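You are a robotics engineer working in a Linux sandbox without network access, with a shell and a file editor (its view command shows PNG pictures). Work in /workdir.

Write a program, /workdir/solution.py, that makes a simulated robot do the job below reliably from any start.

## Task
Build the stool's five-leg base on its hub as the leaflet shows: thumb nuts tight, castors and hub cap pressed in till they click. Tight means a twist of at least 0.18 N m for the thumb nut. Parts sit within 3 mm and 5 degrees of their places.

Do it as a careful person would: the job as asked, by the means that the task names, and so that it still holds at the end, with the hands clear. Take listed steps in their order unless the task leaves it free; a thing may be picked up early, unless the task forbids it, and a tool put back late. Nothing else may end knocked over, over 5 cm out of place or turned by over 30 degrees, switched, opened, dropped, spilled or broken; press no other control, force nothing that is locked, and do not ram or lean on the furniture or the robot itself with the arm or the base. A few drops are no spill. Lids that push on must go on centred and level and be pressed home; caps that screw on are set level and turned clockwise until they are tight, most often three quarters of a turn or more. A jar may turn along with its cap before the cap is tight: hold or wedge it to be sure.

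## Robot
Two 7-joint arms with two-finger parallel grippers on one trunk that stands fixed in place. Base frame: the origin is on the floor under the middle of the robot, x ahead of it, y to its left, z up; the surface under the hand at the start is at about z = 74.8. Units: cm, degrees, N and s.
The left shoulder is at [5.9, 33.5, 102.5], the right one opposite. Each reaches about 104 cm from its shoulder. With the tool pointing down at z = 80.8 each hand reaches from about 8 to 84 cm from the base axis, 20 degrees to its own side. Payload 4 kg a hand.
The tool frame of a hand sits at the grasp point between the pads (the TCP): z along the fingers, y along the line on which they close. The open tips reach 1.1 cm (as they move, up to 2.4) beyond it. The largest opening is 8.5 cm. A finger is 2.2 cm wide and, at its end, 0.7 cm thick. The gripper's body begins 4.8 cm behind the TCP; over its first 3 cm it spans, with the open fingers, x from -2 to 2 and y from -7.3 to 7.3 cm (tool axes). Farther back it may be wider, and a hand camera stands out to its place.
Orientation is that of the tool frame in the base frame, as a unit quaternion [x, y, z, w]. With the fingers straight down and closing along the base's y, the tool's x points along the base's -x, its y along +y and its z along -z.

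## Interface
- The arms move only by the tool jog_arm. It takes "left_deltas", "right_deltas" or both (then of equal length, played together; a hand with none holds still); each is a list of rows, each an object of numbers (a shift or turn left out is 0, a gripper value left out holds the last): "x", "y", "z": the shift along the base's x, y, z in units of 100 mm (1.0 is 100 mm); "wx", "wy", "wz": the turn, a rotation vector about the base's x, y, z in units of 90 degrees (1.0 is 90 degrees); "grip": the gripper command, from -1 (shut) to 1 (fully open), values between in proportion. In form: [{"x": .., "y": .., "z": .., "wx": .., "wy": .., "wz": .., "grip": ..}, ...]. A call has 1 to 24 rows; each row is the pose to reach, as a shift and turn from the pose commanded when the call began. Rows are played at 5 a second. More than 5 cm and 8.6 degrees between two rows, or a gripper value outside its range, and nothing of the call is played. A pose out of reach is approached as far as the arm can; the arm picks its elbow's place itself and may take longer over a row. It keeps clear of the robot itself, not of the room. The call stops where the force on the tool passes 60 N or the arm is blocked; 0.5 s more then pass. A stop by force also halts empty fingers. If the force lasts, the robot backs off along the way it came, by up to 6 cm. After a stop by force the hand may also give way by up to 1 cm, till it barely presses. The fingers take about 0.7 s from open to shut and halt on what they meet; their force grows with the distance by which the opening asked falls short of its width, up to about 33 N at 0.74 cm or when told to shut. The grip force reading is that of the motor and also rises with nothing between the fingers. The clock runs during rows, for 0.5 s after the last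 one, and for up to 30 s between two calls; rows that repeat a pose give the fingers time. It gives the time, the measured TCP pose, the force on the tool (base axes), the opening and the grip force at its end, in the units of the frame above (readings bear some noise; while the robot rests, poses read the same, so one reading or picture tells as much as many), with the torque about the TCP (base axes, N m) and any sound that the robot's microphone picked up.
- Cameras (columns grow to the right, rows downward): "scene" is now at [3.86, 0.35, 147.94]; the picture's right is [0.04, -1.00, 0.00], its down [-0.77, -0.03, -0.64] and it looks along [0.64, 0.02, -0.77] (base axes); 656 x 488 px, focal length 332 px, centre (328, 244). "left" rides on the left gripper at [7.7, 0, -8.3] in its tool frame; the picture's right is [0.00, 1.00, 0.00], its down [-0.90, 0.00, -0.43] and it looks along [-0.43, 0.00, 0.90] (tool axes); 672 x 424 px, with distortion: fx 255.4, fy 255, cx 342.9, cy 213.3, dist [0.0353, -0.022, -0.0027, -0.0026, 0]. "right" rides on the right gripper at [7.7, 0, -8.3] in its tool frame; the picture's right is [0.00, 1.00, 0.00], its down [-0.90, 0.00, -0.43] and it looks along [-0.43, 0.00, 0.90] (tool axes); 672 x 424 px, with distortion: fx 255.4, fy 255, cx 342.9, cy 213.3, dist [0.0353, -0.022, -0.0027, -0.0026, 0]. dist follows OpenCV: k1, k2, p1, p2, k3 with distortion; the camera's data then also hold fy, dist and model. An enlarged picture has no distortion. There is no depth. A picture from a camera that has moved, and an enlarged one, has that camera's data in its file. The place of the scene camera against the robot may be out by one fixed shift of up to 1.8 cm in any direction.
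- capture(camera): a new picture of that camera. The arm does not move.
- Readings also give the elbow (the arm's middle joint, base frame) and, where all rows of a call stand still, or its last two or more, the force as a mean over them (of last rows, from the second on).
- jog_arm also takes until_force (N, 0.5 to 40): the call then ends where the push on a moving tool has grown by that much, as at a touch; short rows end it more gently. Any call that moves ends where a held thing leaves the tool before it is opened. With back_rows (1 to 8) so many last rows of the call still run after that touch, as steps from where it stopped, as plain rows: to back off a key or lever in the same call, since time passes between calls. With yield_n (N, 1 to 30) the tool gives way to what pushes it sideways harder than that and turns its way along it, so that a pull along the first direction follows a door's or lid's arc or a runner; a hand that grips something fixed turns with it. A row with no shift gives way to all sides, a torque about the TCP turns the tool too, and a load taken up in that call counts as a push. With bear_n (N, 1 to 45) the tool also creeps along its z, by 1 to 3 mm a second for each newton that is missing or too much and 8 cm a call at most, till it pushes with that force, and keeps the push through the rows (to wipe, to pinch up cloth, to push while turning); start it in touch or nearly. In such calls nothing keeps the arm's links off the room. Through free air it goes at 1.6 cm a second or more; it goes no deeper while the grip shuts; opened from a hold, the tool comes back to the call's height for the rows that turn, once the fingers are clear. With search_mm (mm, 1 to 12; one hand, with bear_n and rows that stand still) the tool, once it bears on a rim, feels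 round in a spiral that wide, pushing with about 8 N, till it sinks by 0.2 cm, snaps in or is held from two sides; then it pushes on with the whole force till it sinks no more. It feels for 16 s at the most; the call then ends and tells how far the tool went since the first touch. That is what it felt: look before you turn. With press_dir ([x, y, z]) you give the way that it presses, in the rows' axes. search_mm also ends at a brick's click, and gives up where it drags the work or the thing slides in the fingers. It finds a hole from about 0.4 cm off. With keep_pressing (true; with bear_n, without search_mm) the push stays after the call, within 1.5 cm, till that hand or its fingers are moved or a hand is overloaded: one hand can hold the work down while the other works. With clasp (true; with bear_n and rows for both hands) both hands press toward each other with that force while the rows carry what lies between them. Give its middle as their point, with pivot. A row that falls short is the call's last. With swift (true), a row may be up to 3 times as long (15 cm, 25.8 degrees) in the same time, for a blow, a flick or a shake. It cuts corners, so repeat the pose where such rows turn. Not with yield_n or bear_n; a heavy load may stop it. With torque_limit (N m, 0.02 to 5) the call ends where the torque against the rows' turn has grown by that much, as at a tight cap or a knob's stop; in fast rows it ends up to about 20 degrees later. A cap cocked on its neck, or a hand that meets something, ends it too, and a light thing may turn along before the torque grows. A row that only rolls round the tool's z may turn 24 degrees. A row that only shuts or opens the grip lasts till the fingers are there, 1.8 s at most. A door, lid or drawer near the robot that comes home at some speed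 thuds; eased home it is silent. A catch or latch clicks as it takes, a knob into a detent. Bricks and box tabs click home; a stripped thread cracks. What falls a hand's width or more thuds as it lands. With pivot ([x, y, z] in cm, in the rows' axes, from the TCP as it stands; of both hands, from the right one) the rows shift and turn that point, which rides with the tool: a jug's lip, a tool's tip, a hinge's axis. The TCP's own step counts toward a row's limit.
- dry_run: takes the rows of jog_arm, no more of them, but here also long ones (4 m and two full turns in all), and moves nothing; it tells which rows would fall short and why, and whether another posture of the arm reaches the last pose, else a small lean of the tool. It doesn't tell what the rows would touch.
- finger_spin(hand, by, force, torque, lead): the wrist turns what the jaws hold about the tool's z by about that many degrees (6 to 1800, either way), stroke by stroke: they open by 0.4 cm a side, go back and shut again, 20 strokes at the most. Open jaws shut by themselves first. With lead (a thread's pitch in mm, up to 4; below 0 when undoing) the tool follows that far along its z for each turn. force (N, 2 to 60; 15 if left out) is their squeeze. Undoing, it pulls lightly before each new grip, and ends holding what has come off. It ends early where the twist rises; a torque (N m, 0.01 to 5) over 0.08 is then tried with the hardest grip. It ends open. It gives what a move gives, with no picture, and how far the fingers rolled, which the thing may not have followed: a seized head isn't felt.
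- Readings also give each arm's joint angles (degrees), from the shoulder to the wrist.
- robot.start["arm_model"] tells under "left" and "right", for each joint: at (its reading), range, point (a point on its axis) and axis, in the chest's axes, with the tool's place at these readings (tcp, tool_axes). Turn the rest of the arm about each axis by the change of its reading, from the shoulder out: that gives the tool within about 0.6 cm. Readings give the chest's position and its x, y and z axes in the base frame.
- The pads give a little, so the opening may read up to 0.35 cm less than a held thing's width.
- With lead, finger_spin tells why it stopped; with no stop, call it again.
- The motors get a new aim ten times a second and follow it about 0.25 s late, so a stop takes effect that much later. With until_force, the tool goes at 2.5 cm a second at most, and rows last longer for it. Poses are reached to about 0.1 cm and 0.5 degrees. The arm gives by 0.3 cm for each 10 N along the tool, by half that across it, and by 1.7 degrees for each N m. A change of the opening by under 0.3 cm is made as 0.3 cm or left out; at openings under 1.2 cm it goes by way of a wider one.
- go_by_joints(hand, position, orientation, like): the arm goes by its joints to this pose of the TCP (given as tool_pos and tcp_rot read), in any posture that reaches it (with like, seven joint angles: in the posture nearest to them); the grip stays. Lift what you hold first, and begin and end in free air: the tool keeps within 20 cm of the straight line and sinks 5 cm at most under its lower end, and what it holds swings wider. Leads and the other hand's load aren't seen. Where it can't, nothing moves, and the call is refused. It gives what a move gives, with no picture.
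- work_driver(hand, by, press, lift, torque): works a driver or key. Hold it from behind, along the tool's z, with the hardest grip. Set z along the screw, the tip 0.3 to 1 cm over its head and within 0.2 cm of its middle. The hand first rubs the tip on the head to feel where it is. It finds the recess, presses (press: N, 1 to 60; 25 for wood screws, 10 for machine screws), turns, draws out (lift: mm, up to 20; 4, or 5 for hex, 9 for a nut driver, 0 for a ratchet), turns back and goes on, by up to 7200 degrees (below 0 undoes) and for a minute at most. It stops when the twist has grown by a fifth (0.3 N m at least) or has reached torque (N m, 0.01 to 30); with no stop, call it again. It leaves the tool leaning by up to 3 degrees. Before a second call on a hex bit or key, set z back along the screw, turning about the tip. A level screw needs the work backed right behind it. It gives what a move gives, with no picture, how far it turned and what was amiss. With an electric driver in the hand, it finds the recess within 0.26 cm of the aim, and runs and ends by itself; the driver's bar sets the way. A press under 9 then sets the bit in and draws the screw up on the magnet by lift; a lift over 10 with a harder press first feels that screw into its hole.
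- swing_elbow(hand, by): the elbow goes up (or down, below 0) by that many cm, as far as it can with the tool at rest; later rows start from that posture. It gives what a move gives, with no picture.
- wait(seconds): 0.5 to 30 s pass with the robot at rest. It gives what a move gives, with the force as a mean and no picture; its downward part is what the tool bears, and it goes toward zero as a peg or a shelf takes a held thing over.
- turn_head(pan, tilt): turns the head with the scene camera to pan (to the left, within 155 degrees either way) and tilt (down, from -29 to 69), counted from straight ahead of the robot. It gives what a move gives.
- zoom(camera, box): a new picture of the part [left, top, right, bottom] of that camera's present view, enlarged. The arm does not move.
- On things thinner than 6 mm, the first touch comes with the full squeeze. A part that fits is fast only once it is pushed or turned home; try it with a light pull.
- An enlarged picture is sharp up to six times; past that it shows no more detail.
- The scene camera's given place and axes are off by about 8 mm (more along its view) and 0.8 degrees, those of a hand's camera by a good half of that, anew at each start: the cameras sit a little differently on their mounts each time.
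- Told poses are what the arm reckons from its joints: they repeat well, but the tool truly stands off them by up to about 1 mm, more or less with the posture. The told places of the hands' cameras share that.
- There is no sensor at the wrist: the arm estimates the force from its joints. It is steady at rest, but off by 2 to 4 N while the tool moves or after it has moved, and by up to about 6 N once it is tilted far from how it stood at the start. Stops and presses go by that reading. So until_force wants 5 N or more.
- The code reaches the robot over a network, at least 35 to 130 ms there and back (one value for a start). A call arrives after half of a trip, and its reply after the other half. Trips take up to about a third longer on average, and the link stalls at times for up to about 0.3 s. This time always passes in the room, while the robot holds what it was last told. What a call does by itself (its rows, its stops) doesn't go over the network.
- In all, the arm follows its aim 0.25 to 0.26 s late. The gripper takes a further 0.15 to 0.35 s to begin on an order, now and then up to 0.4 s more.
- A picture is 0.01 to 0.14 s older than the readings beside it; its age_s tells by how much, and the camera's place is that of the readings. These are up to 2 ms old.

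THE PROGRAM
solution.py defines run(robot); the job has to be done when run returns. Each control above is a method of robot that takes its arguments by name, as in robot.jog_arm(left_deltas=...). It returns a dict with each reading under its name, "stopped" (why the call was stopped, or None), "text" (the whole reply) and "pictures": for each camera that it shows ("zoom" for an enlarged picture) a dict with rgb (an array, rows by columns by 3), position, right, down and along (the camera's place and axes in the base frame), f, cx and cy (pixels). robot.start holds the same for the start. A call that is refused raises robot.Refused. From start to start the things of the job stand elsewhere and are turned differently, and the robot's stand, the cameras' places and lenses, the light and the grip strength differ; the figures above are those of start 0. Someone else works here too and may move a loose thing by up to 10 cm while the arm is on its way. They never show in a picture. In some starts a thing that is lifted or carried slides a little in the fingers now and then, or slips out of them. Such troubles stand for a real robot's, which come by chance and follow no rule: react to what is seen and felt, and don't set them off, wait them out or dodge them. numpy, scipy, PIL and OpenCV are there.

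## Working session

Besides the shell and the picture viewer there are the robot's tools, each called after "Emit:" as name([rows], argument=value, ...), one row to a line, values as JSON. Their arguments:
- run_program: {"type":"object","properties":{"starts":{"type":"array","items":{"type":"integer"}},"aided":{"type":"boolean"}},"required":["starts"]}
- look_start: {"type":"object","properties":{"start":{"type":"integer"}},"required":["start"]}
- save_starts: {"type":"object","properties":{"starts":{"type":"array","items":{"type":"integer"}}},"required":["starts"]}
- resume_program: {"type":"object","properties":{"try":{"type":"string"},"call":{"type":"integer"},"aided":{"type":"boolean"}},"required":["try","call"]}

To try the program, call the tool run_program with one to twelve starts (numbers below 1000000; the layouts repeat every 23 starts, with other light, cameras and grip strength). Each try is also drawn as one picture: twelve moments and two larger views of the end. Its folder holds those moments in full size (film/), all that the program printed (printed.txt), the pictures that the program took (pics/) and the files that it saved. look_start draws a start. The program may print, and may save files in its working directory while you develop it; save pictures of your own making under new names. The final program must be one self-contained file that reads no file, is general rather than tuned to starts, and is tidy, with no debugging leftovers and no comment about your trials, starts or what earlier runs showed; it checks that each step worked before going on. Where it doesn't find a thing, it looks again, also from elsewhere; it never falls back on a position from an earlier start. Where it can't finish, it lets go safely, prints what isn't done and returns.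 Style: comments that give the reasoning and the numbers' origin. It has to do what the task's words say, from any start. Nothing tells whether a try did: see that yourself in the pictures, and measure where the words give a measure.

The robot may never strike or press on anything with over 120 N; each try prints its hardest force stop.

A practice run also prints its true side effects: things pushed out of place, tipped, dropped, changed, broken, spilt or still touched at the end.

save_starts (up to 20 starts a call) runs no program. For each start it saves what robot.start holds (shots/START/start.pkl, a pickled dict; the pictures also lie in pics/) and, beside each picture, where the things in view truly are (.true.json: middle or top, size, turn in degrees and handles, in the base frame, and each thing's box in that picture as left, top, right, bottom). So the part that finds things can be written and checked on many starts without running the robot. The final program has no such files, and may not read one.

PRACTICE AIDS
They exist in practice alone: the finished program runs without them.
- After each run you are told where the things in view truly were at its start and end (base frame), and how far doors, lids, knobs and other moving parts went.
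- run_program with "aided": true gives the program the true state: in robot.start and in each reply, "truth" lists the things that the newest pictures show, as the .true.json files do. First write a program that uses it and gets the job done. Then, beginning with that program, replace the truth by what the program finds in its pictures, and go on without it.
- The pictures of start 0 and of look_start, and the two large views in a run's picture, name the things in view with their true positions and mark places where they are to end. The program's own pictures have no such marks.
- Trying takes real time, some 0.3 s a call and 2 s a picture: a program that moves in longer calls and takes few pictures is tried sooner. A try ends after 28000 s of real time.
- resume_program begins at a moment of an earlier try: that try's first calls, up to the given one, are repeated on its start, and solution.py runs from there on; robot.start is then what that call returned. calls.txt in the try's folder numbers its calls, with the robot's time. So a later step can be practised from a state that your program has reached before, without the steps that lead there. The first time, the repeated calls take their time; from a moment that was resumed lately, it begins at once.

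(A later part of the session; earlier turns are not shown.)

```bash
cd /workdir; cat dev/p00_head.py dev/p10_geometry.py dev/p20_shapes.py
```

```text
"""Builds the five-leg base of a stool on its hub: legs, clamp ring, thumb nuts, castors, hub cap."""

import collections
import copy
import functools
import itertools

import cv2
import numpy as np
from scipy import ndimage
from scipy.linalg import block_diag
from scipy.spatial.transform import Rotation


# ----------------------------------------------------------------------------------------------
# Poses and meshes. Lengths are in cm and angles in degrees; a pose is a 4 x 4 matrix.
# ----------------------------------------------------------------------------------------------

EX, EY, EZ = np.eye(3)


def unit(v):
    return v / (np.linalg.norm(v, axis=-1, keepdims=True) + 1e-12)


def angle_between(a, b):
    return np.degrees(np.arccos(np.clip(np.sum(unit(a) * unit(b), -1), -1, 1)))


def heading(v):
    return np.degrees(np.arctan2(v[..., 1], v[..., 0]))


def wrapped(angle, period=360):
    return (angle + period / 2) % period - period / 2


def pose(position=(0, 0, 0), rotation=np.eye(3)):
    """One pose, or a stack of them from stacks of positions and rotation matrices."""
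    position, rotation = np.asarray(position, float), np.asarray(rotation, float)
    T = np.zeros(np.broadcast_shapes(position.shape[:-1], rotation.shape[:-2]) + (4, 4))
    T[..., :3, :3], T[..., :3, 3], T[..., 3, 3] = rotation, position, 1
    return T


def shift(x=0.0, y=0.0, z=0.0):
    return pose((x, y, z))


def turn(axis, degrees):
    vector = np.asarray(axis, float) * np.asarray(degrees, float)[..., None]
    return pose(rotation=Rotation.from_rotvec(vector, degrees=True).as_matrix())


def nudge(step):
    """The pose of six numbers: a shift and a rotation vector."""
    step = np.asarray(step, float)
    return pose(step[..., :3], Rotation.from_rotvec(step[..., 3:], degrees=True).as_matrix())


def step_of(T):
    """The inverse of nudge."""
    return np.concatenate([T[..., :3, 3], Rotation.from_matrix(T[..., :3, :3]).as_rotvec(degrees=True)], -1)


def swing(a, b):
    """The shortest turn that takes direction a to direction b."""
    axis = np.cross(a, b)
    if np.linalg.norm(axis) < 1e-9:
        axis = np.cross(a, EX if abs(a[0]) < 0.9 else EY)
    return turn(unit(axis), angle_between(a, b))


def are_near(poses, T, length, degrees):
    """Whether a pose, or each of a stack, is within so many cm and degrees of T."""
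    trace = np.sum(poses[..., :3, :3] * T[:3, :3], (-1, -2))
    return (np.linalg.norm(poses[..., :3, 3] - T[:3, 3], axis=-1) < length) & (trace > 1 + 2 * np.cos(np.radians(degrees)))


def inverse(T):
    return np.linalg.inv(T)


def carried(T, points):
    """Points (n x 3) moved by a pose, or by each of a stack of poses."""
    points = np.asarray(points, float)
    if points.ndim == 1:
        return T[..., :3, :3] @ points + T[..., :3, 3]
    return points @ np.swapaxes(T[..., :3, :3], -1, -2) + T[..., None, :3, 3]


# The paints that things have. The gripper and the room around the table may have any colour.
# A piece of a mesh is a pair: flat quads (n x 4 x 3), and their paints.
BLACK, DARK, GREY, STEEL, RED, BRASS, BLUE, WOOD, TABLE, PAPER, GRIPPER, ROOM = range(12)


def lathe(profile, paint, sides=40, arc=(0, 360), at=np.eye(4)):
    """A profile of (radius, height) points, running upward on the outside, swept round z."""
    angles = np.radians(np.linspace(*arc, sides + 1))
    r, z = np.array(profile, float).T
    v = np.stack([np.outer(r, np.cos(angles)), np.outer(r, np.sin(angles)), np.outer(z, np.ones(sides + 1))], -1)
    quads = np.stack([v[:-1, :-1], v[:-1, 1:], v[1:, 1:], v[1:, :-1]], 2).reshape(-1, 4, 3)
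    paints = np.repeat(np.broadcast_to(paint, len(r) - 1), sides)
    if arc[1] - arc[0] < 360 and profile[0] == profile[-1]:
        quads, paints = np.concatenate([quads, [v[:4, 0], v[3::-1, -1]]]), np.append(paints, paints[:2])
    return carried(at, quads), paints


def rod(radius, low, high, paint, sides=20, at=np.eye(4)):
    return lathe([(0, low), (radius, low), (radius, high), (0, high)], paint, sides, at=at)


def prism(outline, low, high, paint, at=np.eye(4)):
    """An anticlockwise outline, each point of it visible from its middle, drawn out along z."""
    a = np.array(outline, float)
    b, middle = np.roll(a, -1, 0), np.broadcast_to(a.mean(0), a.shape)
    a0, b0, m0, a1, b1, m1 = (np.column_stack([p, np.full(len(a), z)]) for z in (low, high) for p in (a, b, middle))
    quads = np.concatenate([np.stack(q, 1) for q in ((a0, b0, b1, a1), (m1, m1, a1, b1), (m0, m0, b0, a0))])
    return carried(at, quads), np.full(len(quads), paint)


def block(x, y, z, paint, at=np.eye(4)):
    """A box, given by its ranges along the three axes."""
    (x0, x1), (y0, y1) = sorted(x), sorted(y)
    return prism([(x0, y0), (x1, y0), (x1, y1), (x0, y1)], *sorted(z), paint, at)


class Shape:
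    """A painted mesh, with points along those of its edges that can show in a picture."""

    def __init__(self, pieces, spacing=0.3):
        self.quads = np.concatenate([quads for quads, _ in pieces])
        self.paints = np.concatenate([paints for _, paints in pieces])
        q = self.quads
        self.normals = unit(np.cross(q[:, 2] - q[:, 0], q[:, 3] - q[:, 1]))
        corners, index = np.unique(q.reshape(-1, 3).round(4) + 0.0, axis=0, return_inverse=True)
        self.corners = corners
        self.middle = (corners.min(0) + corners.max(0)) / 2
        self.radius = np.linalg.norm(corners - self.middle, axis=1).max()
        owner = {(a, b): (face, k) for face, quad in enumerate(index.reshape(-1, 4).tolist())
                 for k, (a, b) in enumerate(zip(quad, quad[1:] + quad[:1])) if a != b}
        edges = np.array([(face, k, owner[b, a][0]) for (a, b), (face, k) in owner.items()
                          if (b, a) in owner and face < owner[b, a][0]])
        one, k, other = edges.T
        bend = angle_between(self.normals[one], self.normals[other])
        keep = (bend > 1) | (self.paints[one] != self.paints[other])
        one, k, other, bend = one[keep], k[keep], other[keep], bend[keep]
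        start, end = q[one, k], q[one, (k + 1) % 4]
        count = np.maximum(1, np.linalg.norm(end - start, axis=1) // spacing).astype(int)
        which = np.repeat(np.arange(len(one)), count)
        share = np.concatenate([(np.arange(n) + 0.5) / n for n in count])[:, None]
        self.edge_points = start[which] + share * (end - start)[which]
        self.edge_spans = ((end - start) / count[:, None])[which]
        self.edge_faces = np.column_stack([one, other])[which]
        # Inside the outline an edge shows where the paint changes, and at a sharp bend in bare metal.
        paints = self.paints[self.edge_faces]
        self.edge_shows = (paints[:, 0] != paints[:, 1]) | ((paints[:, 0] == STEEL) & (bend[which] > 60))

    def cast(self, eye, rays):
        """For rays from the eye (in the shape's frame): how many ray lengths to the first face, and that face."""
        q = self.quads - eye
        plane = np.sum(q[:, 0] * self.normals, 1)
        front = np.flatnonzero(plane < 0)
        depth, face = np.full(len(rays), np.inf), np.full(len(rays), -1)
        walls = unit(np.cross(q[front], np.roll(q[front], -1, 1))).transpose(1, 2, 0).astype(np.float32)
        ways = unit(rays).astype(np.float32)
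        inside = ways @ walls[0] <= 1e-6
        for wall in walls[1:]:
            inside &= ways @ wall <= 1e-6
        ray, hit = np.divmod(np.flatnonzero(inside), max(1, len(front)))
        hit = front[hit]
        far = plane[hit] / np.minimum(np.sum(rays[ray] * self.normals[hit], 1), -1e-9)
        order = np.argsort(-far)
        depth[ray[order]], face[ray[order]] = far[order], hit[order]
        return depth, face

    def outline(self, eye, count):
        """About so many of the edge points that the eye sees.

        Gives the points, a way outward at each, the length of edge that each stands for, and the paints
        on the inner and outer side. The outer paint is -1 where the shape ends.
        """
        sight = self.edge_points - eye
        facing = -np.einsum("nij,nj->ni", self.normals[self.edge_faces], unit(sight))
        rim = (facing[:, 0] > 0) != (facing[:, 1] > 0)
        shown = np.flatnonzero(rim | (self.edge_shows & (facing.min(1) > 0.12)))
        index = shown[np.linspace(0, len(shown) - 1, min(count, len(shown))).astype(int)]
        sight = sight[index]
        # The first face lies to the left of the edge's way, so this points away from the face that is seen.
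        near = (facing[index, 0] <= 0).astype(int)
        across = np.cross(unit(sight), self.edge_spans[index]) * (1 - 2 * near)[:, None]
        outward, length = unit(across), np.linalg.norm(across, axis=1) * len(shown) / len(index)
        depth, face = self.cast(eye, sight + 0.03 * outward)
        seen = depth > 1 - 0.15 / np.linalg.norm(sight, axis=1)
        inner, outer = self.paints[self.edge_faces[index, near]], np.where(face < 0, -1, self.paints[face])
        return self.edge_points[index][seen], outward[seen], length[seen], inner[seen], outer[seen]


# ----------------------------------------------------------------------------------------------
# The things of the job. Their sizes were measured in enlarged pictures of the hand cameras.
# ----------------------------------------------------------------------------------------------

FIFTHS = turn(EZ, 72.0 * np.arange(5))
HUB_HEIGHT = 3.6  # of the hub's disc over the table
STUD_CIRCLE, STUD_TOP, TUBE_TOP = 5.2, 3.7, 3.95
LEG_LENGTH, LEG_HEIGHT = 12.8, 2.4  # from hole to hole, and upright
RING_PLATE = 0.4
STEM_OFFSET, STEM_COLLAR, STEM_LENGTH = 1.7, 2.85, 1.92
CAP_PLUG = 0.87
RAIL_TOP = 3.26
RAIL_HOLES = pose([(7.5 * k, 0, RAIL_TOP) for k in range(-2, 3)])


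def stand_pieces():
    """The hub on its jig. The origin is on top of the disc, and x points to a stud."""
    floor = 1.2 - HUB_HEIGHT
    corner = [(15.78 + 3 * np.cos(a), 3 * np.sin(a), 0) for a in np.radians([-36, -18, 0, 18, 36])]
    hub = [(0, -0.4), (7.05, -0.4), (7.05, 0), (2.36, 0), (2.36, TUBE_TOP), (1.93, TUBE_TOP), (1.93, 0), (0, 0)]
    pieces = [lathe(hub, STEEL), prism(carried(FIFTHS, corner).reshape(-1, 3)[:, :2], -HUB_HEIGHT, floor, WOOD)]
    for at in FIFTHS:
        pieces += [rod(0.29, 0, STUD_TOP, STEEL, 10, at @ shift(STUD_CIRCLE)),
                   block((14.9, 16.33), (-1.67, 1.67), (floor, 0), WOOD, at)]
        for side in (1, -1):
            pieces += [block((4.6, 6.58), (1.69 * side, 1.9 * side), (0, 0.97), STEEL, at),
                       block((14.9, 16.33), (1.4 * side, 1.73 * side), (0, 0.9), WOOD, at)]
    return pieces


def kit_pieces():
    """The kit's board, with a rail that has holes for castors, two bars for the ring, and pins for nuts."""
    pieces = [block((-17.8, 18.2), (-20, 3.3), (0, 0.8), WOOD), block((-16.3, 16.7), (-1.5, 1.5), (0.8, RAIL_TOP), WOOD)]
    pieces += [rod(0.6, 1, RAIL_TOP + 0.01, BLACK, 14, shift(*hole[:2, 3])) for hole in RAIL_HOLES]
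    pieces += [block((x - 0.5, x + 0.5), (-19, -7), (0.8, 1.6), WOOD) for x in (-13.8, -5.8)]
    pins = [(1.6, -9), (7.7, -9), (13.9, -9), (1.6, -16), (7.7, -16)]
    return pieces + [rod(0.25, 0.8, 1.4, WOOD, 6, shift(x, y)) for x, y in pins]


def leaflet_pieces():
    """A card that leans back. Its face is cut into strips, so that the height map follows its slope."""
    side = [(z, 0) for z in np.linspace(0, 30.4, 17)] + [(30.4, 0.3), (0, 0.3)]
    at = shift(z=0.15) @ turn(EY, 30) @ pose(rotation=np.array([EZ, EX, EY]).T)
    return [prism(side, -21.2, 21.2, PAPER, at)]


def leg_pieces():
    """The origin is at the bottom of the small hole, x points to the tip, and the ribs are up."""
    end = [(1.6 * np.cos(a), 1.6 * np.sin(a)) for a in np.radians(np.linspace(90, 270, 13))]
    pockets = [[(1.62, 1.2), (1.62, -1.29), (2.96, -1.24)], [(1.88, 1.28), (3.27, -1.22), (4.58, 1.17)],
               [(3.57, -1.21), (6.18, -1.09), (4.92, 1.16)], [(5.25, 1.14), (6.55, -1.15), (7.8, 1.02)],
               [(6.95, -1.06), (9.38, -0.95), (8.2, 1.1)], [(8.63, 0.99), (9.85, -1.05), (11.0, 0.88)],
               [(10.32, -0.9), (11.38, -0.86), (11.38, 0.87)]]
    top = LEG_HEIGHT - 0.1, LEG_HEIGHT + 0.01
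    return [prism(end + [(1.6, -1.6), (11.8, -1.14), (11.8, 1.14), (1.6, 1.6)], 0, LEG_HEIGHT, DARK),
            rod(1.35, 0, LEG_HEIGHT, DARK, 24, shift(LEG_LENGTH)),
            rod(0.345, -0.01, top[1], BLACK, 12), rod(0.575, *top, BLACK, 12, shift(LEG_LENGTH)),
            *(prism(pocket, *top, BLACK) for pocket in pockets)]


def ring_pieces():
    """The origin is under the middle, and x points to a hole. Open sheets leave the holes free."""
    t = RING_PLATE
    pieces = [lathe([(5.65, 0), (6.8, 0), (6.8, t), (5.65, t)], STEEL, 60),
              lathe([(4.75, t), (2.86, t), (2.86, 1.2), (2.45, 1.2), (2.45, 0), (4.75, 0)], STEEL, 40)]
    for at in FIFTHS:
        pieces += [lathe([(0.95, t), (0.36, t), (0.36, 0), (0.95, 0)], STEEL, 16, at=at @ shift(STUD_CIRCLE)),
                   lathe([(5.7, t), (4.7, t)], STEEL, 6, (6, 66), at), lathe([(4.7, 0), (5.7, 0)], STEEL, 6, (6, 66), at)]
    return pieces


def nut_pieces():
    """The origin is under the brass sleeve. The ten lobes of the knob are only 0.1 deep, and left out."""
    return [lathe([(0, 0), (0.68, 0), (0.68, 1.19), (1.3, 1.19), (1.3, 2.4), (0, 2.4)], [BRASS, BRASS, RED, RED, RED], 28)]


def castor_pieces():
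    """The origin is in the middle of the twin wheel, y along its axle; the stem points down, at x < 0."""
    axle = turn(EX, -90)
    half = [(1.77, 0.46), (2.0, 0.46), (2.0, 1.9), (1.92, 2.08), (1.74, 2.16), (1.475, 2.16), (0, 2.2)]
    paints = [GREY] * 5 + [DARK]
    tip = -STEM_COLLAR - STEM_LENGTH
    stem = [(0, tip), (0.445, tip), (0.545, tip + 0.12), (0.545, -STEM_COLLAR), (0.83, -STEM_COLLAR),
            (0.83, -2.56), (0.83, 0.04), (0, 0.04)]
    hood = [(2.05, -2.07), (2.3, -2.07), (2.3, 2.07), (2.05, 2.07), (2.05, -2.07)]
    return [lathe([(r, -y) for r, y in half[::-1]] + half, paints[::-1] + [DARK] + paints, 28, at=axle),
            lathe(hood, DARK, 14, (5.7, 174.3), axle),
            lathe(stem, [STEEL] * 5 + [DARK] * 2, 16, at=shift(-STEM_OFFSET))]


def cap_pieces():
    """The origin is under the plug."""
    return [lathe([(0, 0), (1.85, 0), (1.85, CAP_PLUG), (2.35, CAP_PLUG), (2.35, 1.65), (2.15, 1.8), (0, 1.8)], BLUE, 32)]


def finger_joint(opening):
    """A finger swings on a link of 5.715 cm: where that link ends (y, z in the tool frame), and its angle."""
    angle = np.arcsin(opening / 11.43 - 0.094)
    return np.array([1.27 + 5.715 * np.sin(angle), 5.715 * np.cos(angle) - 7.72]), angle


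def fingertip(opening):
    """How far the fingers reach beyond the TCP: 1.07 when open, 2.4 when shut."""
    return finger_joint(opening)[0][1] + 4.45


def finger_pieces(opening):
    """Both fingers with their links, drawn in the plane in which they swing."""
    joint, angle = finger_joint(opening)
    pad, tip = opening / 2, fingertip(opening)
    outer = joint + (1.79, -0.65)
    knuckle = np.array([3.06, -8.37]) + 3.17 * np.array([np.sin(angle + 0.99), np.cos(angle + 0.99)])

    def link(a, b, half):
        along = unit(b - a) * half
        across = np.array([-along[1], along[0]])
        return [a - along - across, b + along - across, b + along + across, a - along + across]

    plates = [([(pad, tip - 3.75), (pad + 0.75, tip - 3.75), (pad + 0.75, tip), (pad, tip)], 1.1),
              ([joint + (-0.6, -0.5), outer + (0.5, -0.5), outer + (0.5, 0.5), (pad + 1.5, tip - 2.3),
                (pad + 0.75, tip - 1.7), (pad + 0.2, tip - 3.75)], 1.35),
              (link(np.array([1.27, -7.72]), joint, 0.55), 1.95),
              (link(knuckle, outer, 0.55), 1.35), (link(np.array([3.06, -8.37]), knuckle, 0.6), 1.35)]
    plane = pose(rotation=np.array([EY, EZ, EX]).T)
    return [prism(outline, -half, half, GRIPPER, turn(EZ, side) @ plane) for outline, half in plates for side in (0, 180)]


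def body_pieces():
    """The gripper's body, the hand camera on its bracket, and the wrist."""
    return [block((-2, 2), (-3.8, 3.8), (-9, -6.2), GRIPPER), rod(3.9, -14.5, -8, GRIPPER, 12),
            block((3, 9.6), (-2.4, 2.4), (-12.5, -8.6), GRIPPER), rod(4.6, -33, -14.5, GRIPPER, 12),
            block((3, 8.5), (-4.8, 4.8), (-19, -14), GRIPPER)]


@functools.lru_cache(None)
def gripper_shape(opening):
    return Shape(finger_pieces(opening) + body_pieces())
```

```bash
cd /workdir; cat dev/p30_vision.py
```

```text
# ----------------------------------------------------------------------------------------------
# Pictures. They are always read at points in space, so that lenses and zooms don't matter elsewhere.
# ----------------------------------------------------------------------------------------------

# Every picture is scaled so that the table and the wood have these colours.
STANDARD = {TABLE: (94, 114, 100), WOOD: (136, 119, 90)}
# The colours of the paints in pictures scaled that way, as means and spreads of three logarithms:
# brightness, red over green, and blue over green.
# Steel has a second colour for where it mirrors the wall, and black for holes in the wood.
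COLOURS = [(BLACK, (3.1, 0, 0), (0.4, 0.1, 0.1)), (BLACK, (3.8, 0.13, -0.27), (0.25, 0.1, 0.15)),
           (DARK, (3.85, -0.01, -0.03), (0.4, 0.07, 0.07)), (GREY, (4.6, -0.01, 0), (0.3, 0.035, 0.05)),
           (STEEL, (4.9, -0.01, -0.01), (0.35, 0.035, 0.05)), (STEEL, (4.8, 0.04, -0.1), (0.25, 0.03, 0.05)),
           (RED, (4.3, 0.85, -0.1), (0.35, 0.22, 0.12)), (BRASS, (4.1, 0.28, -0.7), (0.5, 0.15, 0.27)),
           (BLUE, (4.4, -0.4, 0.42), (0.35, 0.12, 0.12)), (WOOD, (4.72, 0.115, -0.25), (0.3, 0.035, 0.055)),
           (TABLE, (4.6, -0.165, -0.115), (0.3, 0.04, 0.035)), (PAPER, (5.1, 0.01, -0.03), (0.2, 0.03, 0.04))]
LEVELS = 64  # per channel in the table of colours; their steps grow with the brightness, up to 400


def colour_features(rgb):
    logs = np.log(rgb + 10)
    return np.stack([logs.mean(-1), logs[..., 0] - logs[..., 1], logs[..., 2] - logs[..., 1]], -1)


@functools.lru_cache(None)
def paint_table():
    """For every colour, the logarithm of how well each paint explains it: 0 at best, and -3 at worst."""
    levels = ((np.arange(LEVELS) + 0.5) / LEVELS) ** 2 * 400
    features = colour_features(np.stack(np.meshgrid(levels, levels, levels, indexing="ij"), -1).reshape(-1, 3))
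    density = np.zeros((len(features), ROOM + 1))
    for paint, mean, spread in COLOURS:
        # Long tails, since shadows and reflections throw colours far off.
        density[:, paint] += (1 + np.sum(((features - mean) / spread) ** 2, 1) / 6) ** -4.5 / np.prod(spread)
    table = np.log(0.05 + 0.95 * density / density.max(1, keepdims=True))
    table[:, GRIPPER:] = 0
    return table.astype(np.float32)


def likeness(colours):
    level = np.minimum(np.sqrt(colours / 400) * LEVELS, LEVELS - 1).astype(np.int32)
    return paint_table()[level @ np.array([LEVELS ** 2, LEVELS, 1], np.int32)]


class Camera:
    def __init__(self, name):
        self.name = name
        self.mount = np.eye(4)  # where the camera truly is, seen from its told place


class Picture:
    """A whole picture of one camera, with the enlarged parts that were taken from the same place."""

    def __init__(self, camera, shot, offset=(0, 0, 0), gripper=None):
        axes = Rotation.from_matrix(np.column_stack([shot["right"], shot["down"], shot["along"]])).as_matrix()
        self.camera, self.told, self.gripper = camera, pose(shot["position"] + np.array(offset), axes), gripper
        self.balance = np.ones(3, np.float32)
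        self.tiles = [(shot, cv2.GaussianBlur(shot["rgb"].astype(np.float32), (0, 0), 0.7))]

    @property
    def frame(self):
        return self.told @ self.camera.mount

    @property
    def eye(self):
        return self.frame[:3, 3]

    def add(self, shot):
        """An enlarged part has its own exposure: match it to the whole picture."""
        image = cv2.GaussianBlur(shot["rgb"].astype(np.float32), (0, 0), 0.9)
        v, u = np.mgrid[10:image.shape[0] - 10:8, 10:image.shape[1] - 10:8]
        rays = np.stack([u - shot["cx"], v - shot["cy"], np.full(u.shape, shot["f"])], -1)
        whole = self.read(0, self.slopes(carried(self.frame, rays)).reshape(-1, 2))[0].mean(0)
        self.tiles.append((shot, image * whole / image[v, u].mean((0, 1))))

    def cropped(self):
        """Only the enlarged parts."""
        part = copy.copy(self)
        part.tiles = self.tiles[1:]
        return part

    def slopes(self, points):
        frame = self.frame
        local = (points - frame[:3, 3]) @ frame[:3, :3]
        # The lens formula folds back beyond a slope of about 2, which is outside every picture.
        return np.clip(local[..., :2] / np.maximum(local[..., 2:], 1e-3), -1.8, 1.8)

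    def pixels(self, slopes, tile=0):
        shot = self.tiles[tile][0]
        x, y = slopes[..., 0], slopes[..., 1]
        if shot.get("dist") is not None:
            k1, k2, p1, p2, k3 = shot["dist"]
            r = x * x + y * y
            radial = 1 + r * (k1 + r * (k2 + r * k3))
            x, y = x * radial + 2 * p1 * x * y + p2 * (r + 2 * x * x), y * radial + p1 * (r + 2 * y * y) + 2 * p2 * x * y
        return np.stack([shot["f"] * x + shot["cx"], shot.get("fy", shot["f"]) * y + shot["cy"]], -1)

    def read(self, tile, slopes):
        """The colours of one tile along these slopes, and which of them lie inside it."""
        image = self.tiles[tile][1]
        uv = self.pixels(slopes, tile) - 0.5
        inside = np.all((uv > 1) & (uv < np.array(image.shape[1::-1]) - 2), 1)
        grid = np.resize(uv.astype(np.float32), (len(uv) // 1000 + 1, 1000, 2))
        return cv2.remap(image, grid, None, cv2.INTER_LINEAR).reshape(-1, 3)[:len(uv)], inside

    def colours(self, points):
        """The colours toward points of space, and the focal length that they were seen with (0: not seen)."""
        slopes = self.slopes(points).reshape(-1, 2)
        colours, focal = np.zeros((len(slopes), 3), np.float32), np.zeros(len(slopes))
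        for tile in sorted(range(len(self.tiles)), key=lambda k: -self.tiles[k][0]["f"]):
            open_ = np.flatnonzero(focal == 0)
            if len(open_):
                values, inside = self.read(tile, slopes[open_])
                colours[open_[inside]], focal[open_[inside]] = values[inside], self.tiles[tile][0]["f"]
        return (colours * self.balance).reshape(points.shape), focal.reshape(points.shape[:-1])

    def set_balance(self, scene):
        """Takes out exposure and colour cast, by the places that should show the table or the wood."""
        x, y = np.meshgrid(np.linspace(-1.2, 1.2, 60), np.linspace(-0.8, 0.8, 40))
        points = carried(self.frame, np.column_stack([x.ravel(), y.ravel(), np.ones(x.size)]))
        colours, focal = self.colours(points)
        paint = np.where(focal > 0, scene.sight(self, points)[1], ROOM)
        table, wood = colours[paint == TABLE], colours[paint == WOOD]
        if len(table):
            # Unknown things may cover much of the table, but it is the greenest thing of any size.
            red = colour_features(table)[:, 1]
            table = table[np.abs(red - np.percentile(red, 20)) < 0.06]
        ratios = np.concatenate([STANDARD[TABLE] / (table + 1), STANDARD[WOOD] / (wood + 1)])
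        if len(ratios) > 10:
            level = np.exp(np.log(ratios).mean(1, keepdims=True))
            self.balance = (self.balance * np.median(level) * np.median(ratios / level, 0)).astype(np.float32)


# ----------------------------------------------------------------------------------------------
# Fitting a shape's edges to pictures
# ----------------------------------------------------------------------------------------------

Edges = collections.namedtuple("Edges", "points outward length pixel miss fitting")


def match_edges(scene, picture, thing, T, reach, count=300):
    """Looks for the edges of a thing, supposed at T, up to reach cm from where they should show.

    For points on the edges it gives the way outward, the length that they stand for, the size of a
    pixel there, how far outward the picture has the edge, and how well that fits the paints (0 to 1).
    """
    eye = picture.eye
    points, outward, length, inner, outer = thing.kind.shape.outline(carried(inverse(T), eye), count)
    points, outward = carried(T, points), outward @ T[:3, :3].T
    distance, focal = np.linalg.norm(points - eye, axis=1), picture.colours(points)[1]
    depth, behind = scene.sight(picture, points + 0.12 * outward, thing)
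    outer = np.where(outer < 0, behind, outer)
    keep = (focal > 0) & (depth > 1 - 0.4 / distance) & (outer != GRIPPER) & ((inner != outer) | (inner == STEEL))
    points, outward, inner, outer = points[keep], outward[keep], inner[keep], outer[keep]
    pixel = distance[keep] / focal[keep]
    step = np.maximum(reach / 10, 0.8 * pixel)[:, None]
    offsets = np.arange(-13, 14) * step
    line = points[:, None] + offsets[..., None] * outward[:, None]
    aside = (np.cross(unit(points - eye), outward) * step)[:, None]
    colours, focal = picture.colours(np.stack([line - aside, line + aside]))
    colours, rows = colours.mean(0), np.arange(len(points))
    # An edge is a peak of the change of colour; it counts the more, the better the paints on its sides fit.
    change = np.linalg.norm(colours[:, 4:-2] - colours[:, 2:-4], axis=2) / (colours.mean((1, 2))[:, None] + 25)
    like = likeness(colours)
    side = ndimage.uniform_filter1d(like[rows, :, inner] - like[rows, :, outer], 3, axis=1)
    fitting = np.where((inner == STEEL)[:, None], 0.6, 0.08) + np.clip(side[:, 1:-5] - side[:, 5:-1], 0, 1)
    fitting = np.minimum(fitting, 1) * np.minimum(change / 0.12, 1) * (focal > 0).all((0, 2))[:, None]
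    peak = change == ndimage.maximum_filter1d(change, 3, axis=1)
    peak[:, [0, -1]] = False
    near = np.exp(-0.5 * (offsets[:, 3:-3] / np.maximum(0.6 * reach, 2 * pixel)[:, None]) ** 2)
    k = np.argmax(peak * fitting * near * change ** 0.5, 1).clip(1, 19)
    a, b, c = change[rows, k - 1], change[rows, k], change[rows, k + 1]
    miss = offsets[rows, k + 3] + step[:, 0] * np.clip(0.5 * (a - c) / np.minimum(a - 2 * b + c, -1e-6), -1, 1)
    return Edges(points, outward, length[keep], pixel, miss, (peak * fitting)[rows, k])


def leeway(shifts, turns, shift_axes=np.eye(4), turn_axes=np.eye(4)):
    """How far a pose may be off, along and about the axes of some frames: one way of being off per column."""
    return block_diag(shift_axes[:3, :3] * shifts, turn_axes[:3, :3] * turns)


def fit(scene, pictures, thing, T, spread, reaches, mount_spread=leeway(0, 0), count=300):
    """The pose near T at which the thing's edges best lie on those in the pictures.

    The spreads are leeways: of the thing about its middle, and of the mount of the pictures' camera,
    which is corrected along with it.
    """
    camera, spread, total = pictures[0].camera, block_diag(spread, mount_spread), np.zeros(12)
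    for reach in reaches:
        centre = carried(T, thing.kind.shape.middle)
        matches = [match_edges(scene, picture, thing, T, reach, count) for picture in pictures]
        rows = np.vstack([np.hstack([m.outward, np.radians(np.cross(m.points - centre, m.outward)),
                                     -m.outward @ picture.frame[:3, :3],
                                     np.radians(np.cross(m.outward, m.points - picture.eye) @ picture.frame[:3, :3])])
                          for picture, m in zip(pictures, matches)]) @ spread
        edges = Edges(*map(np.concatenate, zip(*matches)))
        scale, weight = np.maximum(reach / 4, 0.7 * edges.pixel), edges.fitting * edges.length ** 0.5
        # The errors of neighbouring points are alike, so a picture counts as only 25 of them.
        weight *= 25 * len(pictures) / (weight.sum() + 5) / scale ** 2
        step = np.zeros(12)
        for widen in (3, 2, 1, 1):
            trusted = rows.T * weight / (1 + ((edges.miss - rows @ step) / (widen * scale)) ** 2) ** 2
            step = np.linalg.solve(trusted @ rows + np.eye(12), trusted @ edges.miss - total)
        total += step
        T = pose(centre) @ nudge((spread @ step)[:6]) @ pose(-centre) @ T
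        camera.mount = camera.mount @ nudge((spread @ step)[6:])
    return T


def edge_evidence(scene, picture, thing, T):
    """The length of the thing's edges that the picture shows where they should be, and of all in view."""
    edges = match_edges(scene, picture, thing, T, 0.15, 400)
    close = np.exp(-0.5 * (edges.miss / (0.04 + 0.7 * edges.pixel)) ** 2)
    return np.sum(edges.length * edges.fitting * close), edges.length.sum() + 0.5
```

```bash
cd /workdir; cat dev/p40_scene.py
```

```text
# ----------------------------------------------------------------------------------------------
# The scene: what is known to be on the table, and finding what isn't yet
# ----------------------------------------------------------------------------------------------

SIDE = 29  # a template is this many cells wide
ROLLS = np.arange(0.0, 360, 10)


def frame_along(way):
    """A pose whose z points this way."""
    return swing(EZ, way)


def square(cells, size):
    """A square grid of points in the plane z = 0, with x growing along each row."""
    steps = (np.arange(cells) - (cells - 1) / 2) * size
    x, y = np.meshgrid(steps, steps)
    return np.stack([x, y, 0 * x], -1)


class Kind:
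    """A sort of thing: its shape, how many there are, and which of its axes is up when it lies flat."""

    def __init__(self, name, pieces, count, rests, round_=False, spacing=0.3):
        self.name, self.shape, self.count, self.round = name, Shape(pieces, spacing), count, round_
        self.rests = np.array(rests, float)
        self.paints = np.unique(self.shape.paints)
        self.cell = 2 * self.shape.radius / (SIDE - 1)

    def templates(self):
        """Frames that look at the shape from all round, and where each of them sees each paint."""
        if self.round:
            frames = turn(EY, np.arange(0.0, 181, 10))
        else:
            # A spiral spreads 160 ways evenly, about 16 degrees apart.
            k = np.arange(160) + 0.5
            frames = turn(EZ, 137.508 * k) @ turn(EY, np.degrees(np.arccos(1 - k / 80)))
        grid, far, seen = square(SIDE, self.cell).reshape(-1, 3), 40 * self.shape.radius, []
        for frame in frames[:, :3, :3]:
            face = self.shape.cast(self.shape.middle - far * frame[:, 2], (grid + far * EZ) @ frame.T)[1]
            seen.append((face >= 0) & (self.shape.paints[face] == self.paints[:, None]))
        return frames, np.array(seen, np.float32).reshape(len(frames), -1)

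    def tilt(self, T):
        """How far a pose is from lying flat."""
        return np.min([angle_between(T[..., 2, :3], rest) for rest in self.rests], 0)

    def levelled(self, T):
        rest = self.rests[np.argmax(self.rests @ T[2, :3])]
        centre = pose(carried(T, self.shape.middle))
        return centre @ swing(T[:3, :3] @ rest, EZ) @ inverse(centre) @ T


STAND = Kind("hub", stand_pieces(), 1, [EZ], spacing=0.5)
KIT = Kind("kit", kit_pieces(), 1, [EZ], spacing=0.7)
LEAFLET = Kind("leaflet", leaflet_pieces(), 1, [EZ], spacing=1)
LEG = Kind("leg", leg_pieces(), 5, [EZ, -EZ, EY, -EY])
RING = Kind("clamp ring", ring_pieces(), 1, [EZ, -EZ], round_=True)
NUT = Kind("thumb nut", nut_pieces(), 5, [EZ, -EZ], round_=True)
CASTOR = Kind("castor", castor_pieces(), 5, [EY, -EY, EZ])
CAP = Kind("hub cap", cap_pieces(), 1, [EZ, -EZ], round_=True)
FIXTURES, PARTS = (STAND, KIT, LEAFLET), (LEG, RING, NUT, CASTOR, CAP)


class Thing:
    def __init__(self, kind, T):
        self.kind, self.pose = kind, T
        self.fixed = kind in FIXTURES  # also true of a part once it is in its seat
        self.score = self.colour = self.edges = 0.0  # how well it explains the picture that it was found in
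        self.seen_in = None  # that picture

    @property
    def likely(self):
        return self.colour > 0.2 and self.colour / 3 + self.edges > 0.6

    @property
    def centre(self):
        return carried(self.pose, self.kind.shape.middle)


class Heights:
    """A map of the top of everything. What lies under an overhang counts as filled."""

    CELL, CORNER, CELLS = 0.2, np.array([-10.0, -95.0]), (950, 650)

    def __init__(self, scene, things):
        self.scene, self.things, self.table_height = scene, things, scene.table_height
        self.top = np.full(self.CELLS, scene.table_height, np.float32)
        # The wall is right behind the table.
        self.top[:, int(self.cell(scene.table.max(0))[0]):] = 200
        quads = np.concatenate([carried(t.pose, t.kind.shape.quads[t.kind.shape.normals @ t.pose[2, :3] > 0.01])
                                for t in things] + [np.zeros((0, 4, 3))])
        heights, corners = quads[..., 2].max(1), np.round(16 * self.cell(quads)).astype(np.int32)
        for k in np.argsort(heights):
            cv2.fillConvexPoly(self.top, corners[k], float(heights[k]), shift=4)
        for kit in (thing for thing in things if thing.kind is KIT):
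            for hole in (kit.pose @ RAIL_HOLES)[:, :3, 3]:
                cv2.circle(self.top, np.round(self.cell(hole)).astype(int).tolist(), 3, hole[2] - STEM_LENGTH, -1)
        self.grown = {0: self.top}

    def loose(self):
        """The same map without the fixed things."""
        return Heights(self.scene, [thing for thing in self.things if not thing.fixed])

    def cell(self, points):
        return (points[..., :2] - self.CORNER) / self.CELL

    def rise(self, points, margin=0):
        """How far the points lie under the map, with everything grown sideways by the margin (or shrunk)."""
        if margin not in self.grown:
            size = 2 * round(abs(margin) / self.CELL) + 1
            disc = cv2.getStructuringElement(cv2.MORPH_ELLIPSE, (size, size))
            self.grown[margin] = (cv2.dilate if margin > 0 else cv2.erode)(self.top, disc)
        x, y = np.moveaxis((self.cell(points) + 0.5).astype(int), -1, 0)
        return self.grown[margin][y.clip(0, self.CELLS[0] - 1), x.clip(0, self.CELLS[1] - 1)] - points[..., 2]


class Scene:
    def __init__(self):
        # The task's figure for the height, and the area in reach, serve till the table has been seen.
        self.table_height = 74.5
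        self.table = np.array([(30.0, -55), (85, -55), (85, 55), (30, 55)])
        self.things = []
        self.ground = Heights(self, [])  # what loose things can lie on

    def all(self, kind):
        return [thing for thing in self.things if thing.kind is kind]

    def loose(self, kind=None):
        return [thing for thing in self.things if not thing.fixed and kind in (None, thing.kind)]

    def within_table(self, points):
        """How far points lie inside the table's edge."""
        along = unit(np.roll(self.table, -1, 0) - self.table)
        inward = np.column_stack([-along[:, 1], along[:, 0]])
        return np.min(points[..., :2] @ inward.T - np.sum(self.table * inward, 1), -1)

    def sight(self, picture, points, without=None):
        """What should show toward these points: its distance, as a share of theirs, and its paint."""
        eye = picture.eye
        rays = points - eye
        depth = (self.table_height - eye[2]) / np.minimum(rays[:, 2], -1e-6)
        paint = np.where(self.within_table(eye + depth[:, None] * rays) > 0.3, TABLE, ROOM)
        ways = unit(rays)
        bodies = [(thing.kind.shape, thing.pose) for thing in self.things if thing is not without]
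        for shape, T in bodies + ([picture.gripper] if picture.gripper else []):
            to_middle = carried(T, shape.middle) - eye
            tangent = to_middle @ to_middle - shape.radius ** 2
            near = np.flatnonzero(ways @ to_middle > (np.sqrt(tangent) if tangent > 0 else -np.inf))
            if len(near):
                far, face = shape.cast(carried(inverse(T), eye), rays[near] @ T[:3, :3])
                first = far < depth[near]
                depth[near[first]], paint[near[first]] = far[first], shape.paints[face[first]]
        return depth, paint

    def gains(self, picture, grid, without=None):
        """Toward a grid of points: how much better each paint explains the colour than the known things do."""
        colours, focal = picture.colours(grid)
        depth, paint = (a.reshape(focal.shape) for a in self.sight(picture, grid.reshape(-1, 3), without))
        like = likeness(colours)
        # A paint that should show in the next cell will do too, as nothing is known quite exactly.
        expected = ndimage.maximum_filter(paint[..., None] == np.arange(ROOM + 1), (3, 3, 1))
        gain = like - np.where(expected, like, -9).max(-1, keepdims=True)
        gain[(focal == 0) | expected[..., PAPER:].any(-1)] = 0
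        return gain, depth

    def find_table(self, picture):
        """The table's edge is the smallest rectangle round the largest patch of its colour."""
        grid = square(400, 0.5) + (60, 0, self.table_height)
        colours, focal = picture.colours(grid)
        green = ndimage.binary_opening((likeness(colours)[..., TABLE] > -0.3) & (focal > 0), iterations=2)
        patches, count = ndimage.label(green)
        sizes = np.bincount(patches.ravel(), minlength=count + 2)[1:]
        large = np.isin(patches, 1 + np.flatnonzero(sizes > 0.1 * sizes.max()))
        if large.any():
            self.table = cv2.boxPoints(cv2.minAreaRect(grid[large][:, :2].astype(np.float32))).astype(float)

    def guesses(self, picture, kind, seed):
        """Poses of this kind of thing near the seed that its templates suggest, the best first, with their gains."""
        frames, templates = kind.templates
        for stride, span in ((2, 6), (1, 2)):
            # The grid is square to the line of sight, but laid level, which takes the perspective out of flat things.
            view = pose(seed) @ frame_along(unit(seed - picture.eye))
            size = 2 * int(0.71 * SIDE + 1.42 * stride * span) + 1
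            grid = carried(view, square(size, kind.cell))
            grid -= (grid[..., 2:] - seed[2]) * view[:3, 2] / view[2, 2]
            gain = np.ascontiguousarray(self.gains(picture, grid)[0][..., kind.paints])
            side, scores = SIDE + 2 * stride * span, []
            for roll in turn(EZ, ROLLS)[:, :2, :2]:
                warp = np.column_stack([roll, (size - 1) / 2 - roll.sum(1) * (side - 1) / 2])
                rolled = cv2.warpAffine(gain, warp, (side, side), flags=cv2.INTER_LINEAR | cv2.WARP_INVERSE_MAP)
                windows = np.lib.stride_tricks.sliding_window_view(np.atleast_3d(rolled), (SIDE, SIDE), (0, 1))
                scores.append(windows[::stride, ::stride].reshape(-1, templates.shape[1]) @ templates.T)
            scores = np.array(scores) * kind.cell ** 2
            rolls = (view @ turn(EZ, ROLLS))[:, None]
            poses = rolls @ inverse(frames)
            scores, place = scores.max(1), scores.argmax(1)
            middles = (rolls[..., :3, :3] @ square(2 * span + 1, stride * kind.cell).reshape(-1, 3, 1)[place])[..., 0]
            middles += seed - middles[..., 2:] * view[:3, 2] / view[2, 2]
            poses[..., :3, 3] = middles - poses[..., :3, :3] @ kind.shape.middle
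            if kind in FIXTURES:
                # Fixtures stand upright and face the worker's side of the table.
                scores[(kind.tilt(poses) > 13) | (np.abs(heading(poses[..., :3, 0])) > 40)] = -np.inf
            order = np.argsort(-scores, None)
            seed = middles.reshape(-1, 3)[order[0]]
        return poses.reshape(-1, 4, 4)[order], scores.ravel()[order]

    def rested(self, picture, kind, T, shrink=0.6):
        """The pose moved along the line of sight till its lowest points rest on the table or on something fixed."""
        way = carried(T, kind.shape.middle) - picture.eye
        points = carried(T, kind.shape.edge_points)
        points = points[points[:, 2] < points[:, 2].min() + 0.3]
        moves = (self.table_height - points[:, 2].min() + np.arange(0, 10, 0.05))[:, None] * way / way[2]
        if kind in FIXTURES:
            return pose(moves[0]) @ T
        # The map is shrunk, so that a thing that lies against a side isn't lifted onto it.
        clear = self.ground.rise(points[::2] + moves[:, None], -min(shrink, 0.2) if kind is RING else -shrink).max(1) < 0.03
        return pose(moves[np.argmax(clear)]) @ T

    def appraise(self, picture, kind, T):
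        """A thing at this pose, with a score for how well it explains the picture."""
        thing, eye = Thing(kind, T), picture.eye
        thing.seen_in = picture
        grid = carried(pose(thing.centre) @ frame_along(unit(thing.centre - eye)), square(43, kind.cell / 1.4))
        gain, known = self.gains(picture, grid)
        depth, face = kind.shape.cast(carried(inverse(T), eye), (grid.reshape(-1, 3) - eye) @ T[:3, :3])
        gain = gain.reshape(len(face), -1)[np.arange(len(face)), kind.shape.paints[face]]
        gain = gain[depth < known.ravel() + 1 / np.linalg.norm(thing.centre - eye)]
        shown, length = edge_evidence(self, picture, thing, T)
        thing.colour, thing.edges = gain.sum() / max(1, np.sum(face >= 0)), shown / length
        # Sizes count as at the table's distance, or else a pose would gain just by being farther away.
        scale = (eye[2] - self.table_height) / (eye[2] - thing.centre[2])
        # A quarter of any edges meet some edge of the picture by chance.
        thing.score = gain.sum() * (scale * kind.cell / 1.4) ** 2 + 2 * scale * (shown - 0.25 * length)
        return thing

    def settle(self, picture, kind, T, flat):
        """The thing that comes of fitting a guess to the picture, lying flat or any way up."""
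        wide = max(0.45, 2.2 * kind.cell)
        thing = Thing(kind, self.rested(picture, kind, kind.levelled(T) if flat else T))
        view, turns = frame_along(unit(thing.centre - picture.eye)), (0, 0, 10) if flat else 12
        spread = leeway((wide, wide, 0), turns) if kind in FIXTURES else leeway((wide, wide, 0.7), turns, view)
        T = fit(self, [picture], thing, thing.pose, spread, (wide, wide, 0.7 * wide, 0.45 * wide), count=200)
        if kind is RING:
            T = T @ turn(EZ, ring_turn(picture, T))
        T = fit(self, [picture], thing, T, spread, (0.3 * wide, 0.2, 0.12), count=250)
        # One picture tells the distance only by the size; the surface under the thing tells it better.
        on_surface = min((self.rested(picture, kind, T, shrink) for shrink in (0.6, 0)), key=lambda R: abs(R[2, 3] - T[2, 3]))
        if abs(on_surface[2, 3] - T[2, 3]) < 0.02 * np.linalg.norm(thing.centre - picture.eye):
            T = on_surface
        return self.appraise(picture, kind, T)

    def identify(self, picture, seed, kinds):
        """The thing of one of these kinds that best explains what shows at the seed, or None."""
        guesses = {kind: self.guesses(picture, kind, seed) for kind in kinds}
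        top = max(scores[0] for _, scores in guesses.values())
        best = None
        for flat, (kind, (poses, scores)) in itertools.product((True, False), guesses.items()):
            if not flat and (kind in FIXTURES or (best and best.edges > 0.75)):
                continue
            left = poses[(scores > max((0.5 if flat else 0.75) * top, 1)) & (kind.tilt(poses) < (16 if flat else 180))]
            for _ in range(6 if kind is LEG and flat else 4):
                if len(left):
                    thing = self.settle(picture, kind, left[0], flat)
                    # Most things lie flat, so any other pose has to be clearly better.
                    thing.score *= 1 if flat else 0.93
                    if thing.likely and thing.score > (best.score if best else 0):
                        best = thing
                    left = left[turned_apart(kind, left, left[0]) > (12 if kind in FIXTURES else 30)]
        return best

    def search(self, picture, kinds, centre, radius):
        """Adds the things of these kinds that show within the radius and that aren't known yet."""
        size, widest = (0.4, 4) if kinds is PARTS else (1.0, 20)
        grid = square(2 * int(radius / size), size) + (*centre[:2], self.table_height + 2)
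        tried = self.within_table(grid) < -3
        gain, misses = None, 0
        while misses < 10:
            missing = self.missing(kinds)
            if not missing:
                return
            if gain is None:
                gain = self.gains(picture, grid)[0].clip(0)
            strength = [ndimage.gaussian_filter(gain[..., kind.paints].max(-1), min(kind.shape.radius, widest) / 4 / size)
                        for kind in missing]
            strongest = np.max(strength, 0) * ~tried
            at = np.unravel_index(np.argmax(strongest), tried.shape)
            if strongest[at] < 0.9:
                return
            thing = self.identify(picture, grid[at], [k for k, s in zip(missing, strength) if s[at] > 0.5 * strongest[at]])
            tried |= np.linalg.norm(grid - grid[at], axis=-1) < 4 * size
            if thing is None:
                misses += 1
                continue
            if thing.edges < 0.4 and kinds is PARTS:
                # The seed may have been on the thing's rim: try again from its middle, at the seed's height.
                seed = thing.centre + (thing.centre - picture.eye) * (grid[at][2] - thing.centre[2]) / (thing.centre - picture.eye)[2]
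                thing = best_of([thing, self.identify(picture, seed, [thing.kind])])
            self.things.append(thing)
            gain = None

    def in_view(self, picture, thing):
        """The share of a thing that the picture would show."""
        points = carried(thing.pose, thing.kind.shape.corners)
        return np.mean((picture.colours(points)[1] > 0) & (self.sight(picture, points, thing)[0] > 0.97))

    def reconsider(self, picture, thing):
        """Fits a loose thing anew, or forgets it if the picture shows that it isn't there."""
        self.things.remove(thing)
        kind = thing.kind
        best = best_of([self.settle(picture, kind, thing.pose, kind.tilt(thing.pose) < 3)])
        if best is None or best.edges < 0.7:
            best = best_of([best, self.identify(picture, thing.centre, [kind])])
        if best or self.appraise(picture, kind, thing.pose).colour > 0.8:
            self.things.append(best or thing)

    def refresh(self, picture, centre, radius):
        """Brings what is known of the loose things within the radius up to date."""
        self.ground = Heights(self, [thing for thing in self.things if thing.fixed])
        for thing in sorted(self.loose(), key=lambda thing: np.linalg.norm(thing.centre - picture.eye)):
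            if np.linalg.norm((thing.centre - centre)[:2]) < radius and self.in_view(picture, thing) > 0.55:
                self.reconsider(picture, thing)
        # A thing that somebody has moved is up to 10 cm away.
        self.search(picture, PARTS, centre, radius + 10)

    def missing(self, kinds):
        return [kind for kind in kinds if len(self.all(kind)) < kind.count]


def best_of(things):
    return max((thing for thing in things if thing and thing.likely), key=lambda thing: thing.score, default=None)


def turned_apart(kind, poses, T):
    """By how many degrees poses of a kind differ from T in a way that matters."""
    if kind.round:
        return angle_between(poses[..., :3, 2], T[:3, 2])
    return np.linalg.norm(step_of(inverse(T) @ poses)[..., 3:], axis=-1)


def ring_turn(picture, T):
    """By how much the ring has to be turned for its holes to lie where the plate shows five spots."""
    radii = np.array([(STUD_CIRCLE + step, 0, RING_PLATE) for step in (-0.7, 0, 0.7)])
    colours, focal = picture.colours(carried(T @ turn(EZ, np.arange(360.0)), radii))
    spots = np.min([np.abs(colours[:, 1] - colours[:, k]).sum(1) for k in (0, 2)], 0) * (focal > 0).all(1)
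    return np.argmax(ndimage.uniform_filter1d(np.sqrt(spots).reshape(5, 72).sum(0), 7, mode="wrap"))
```

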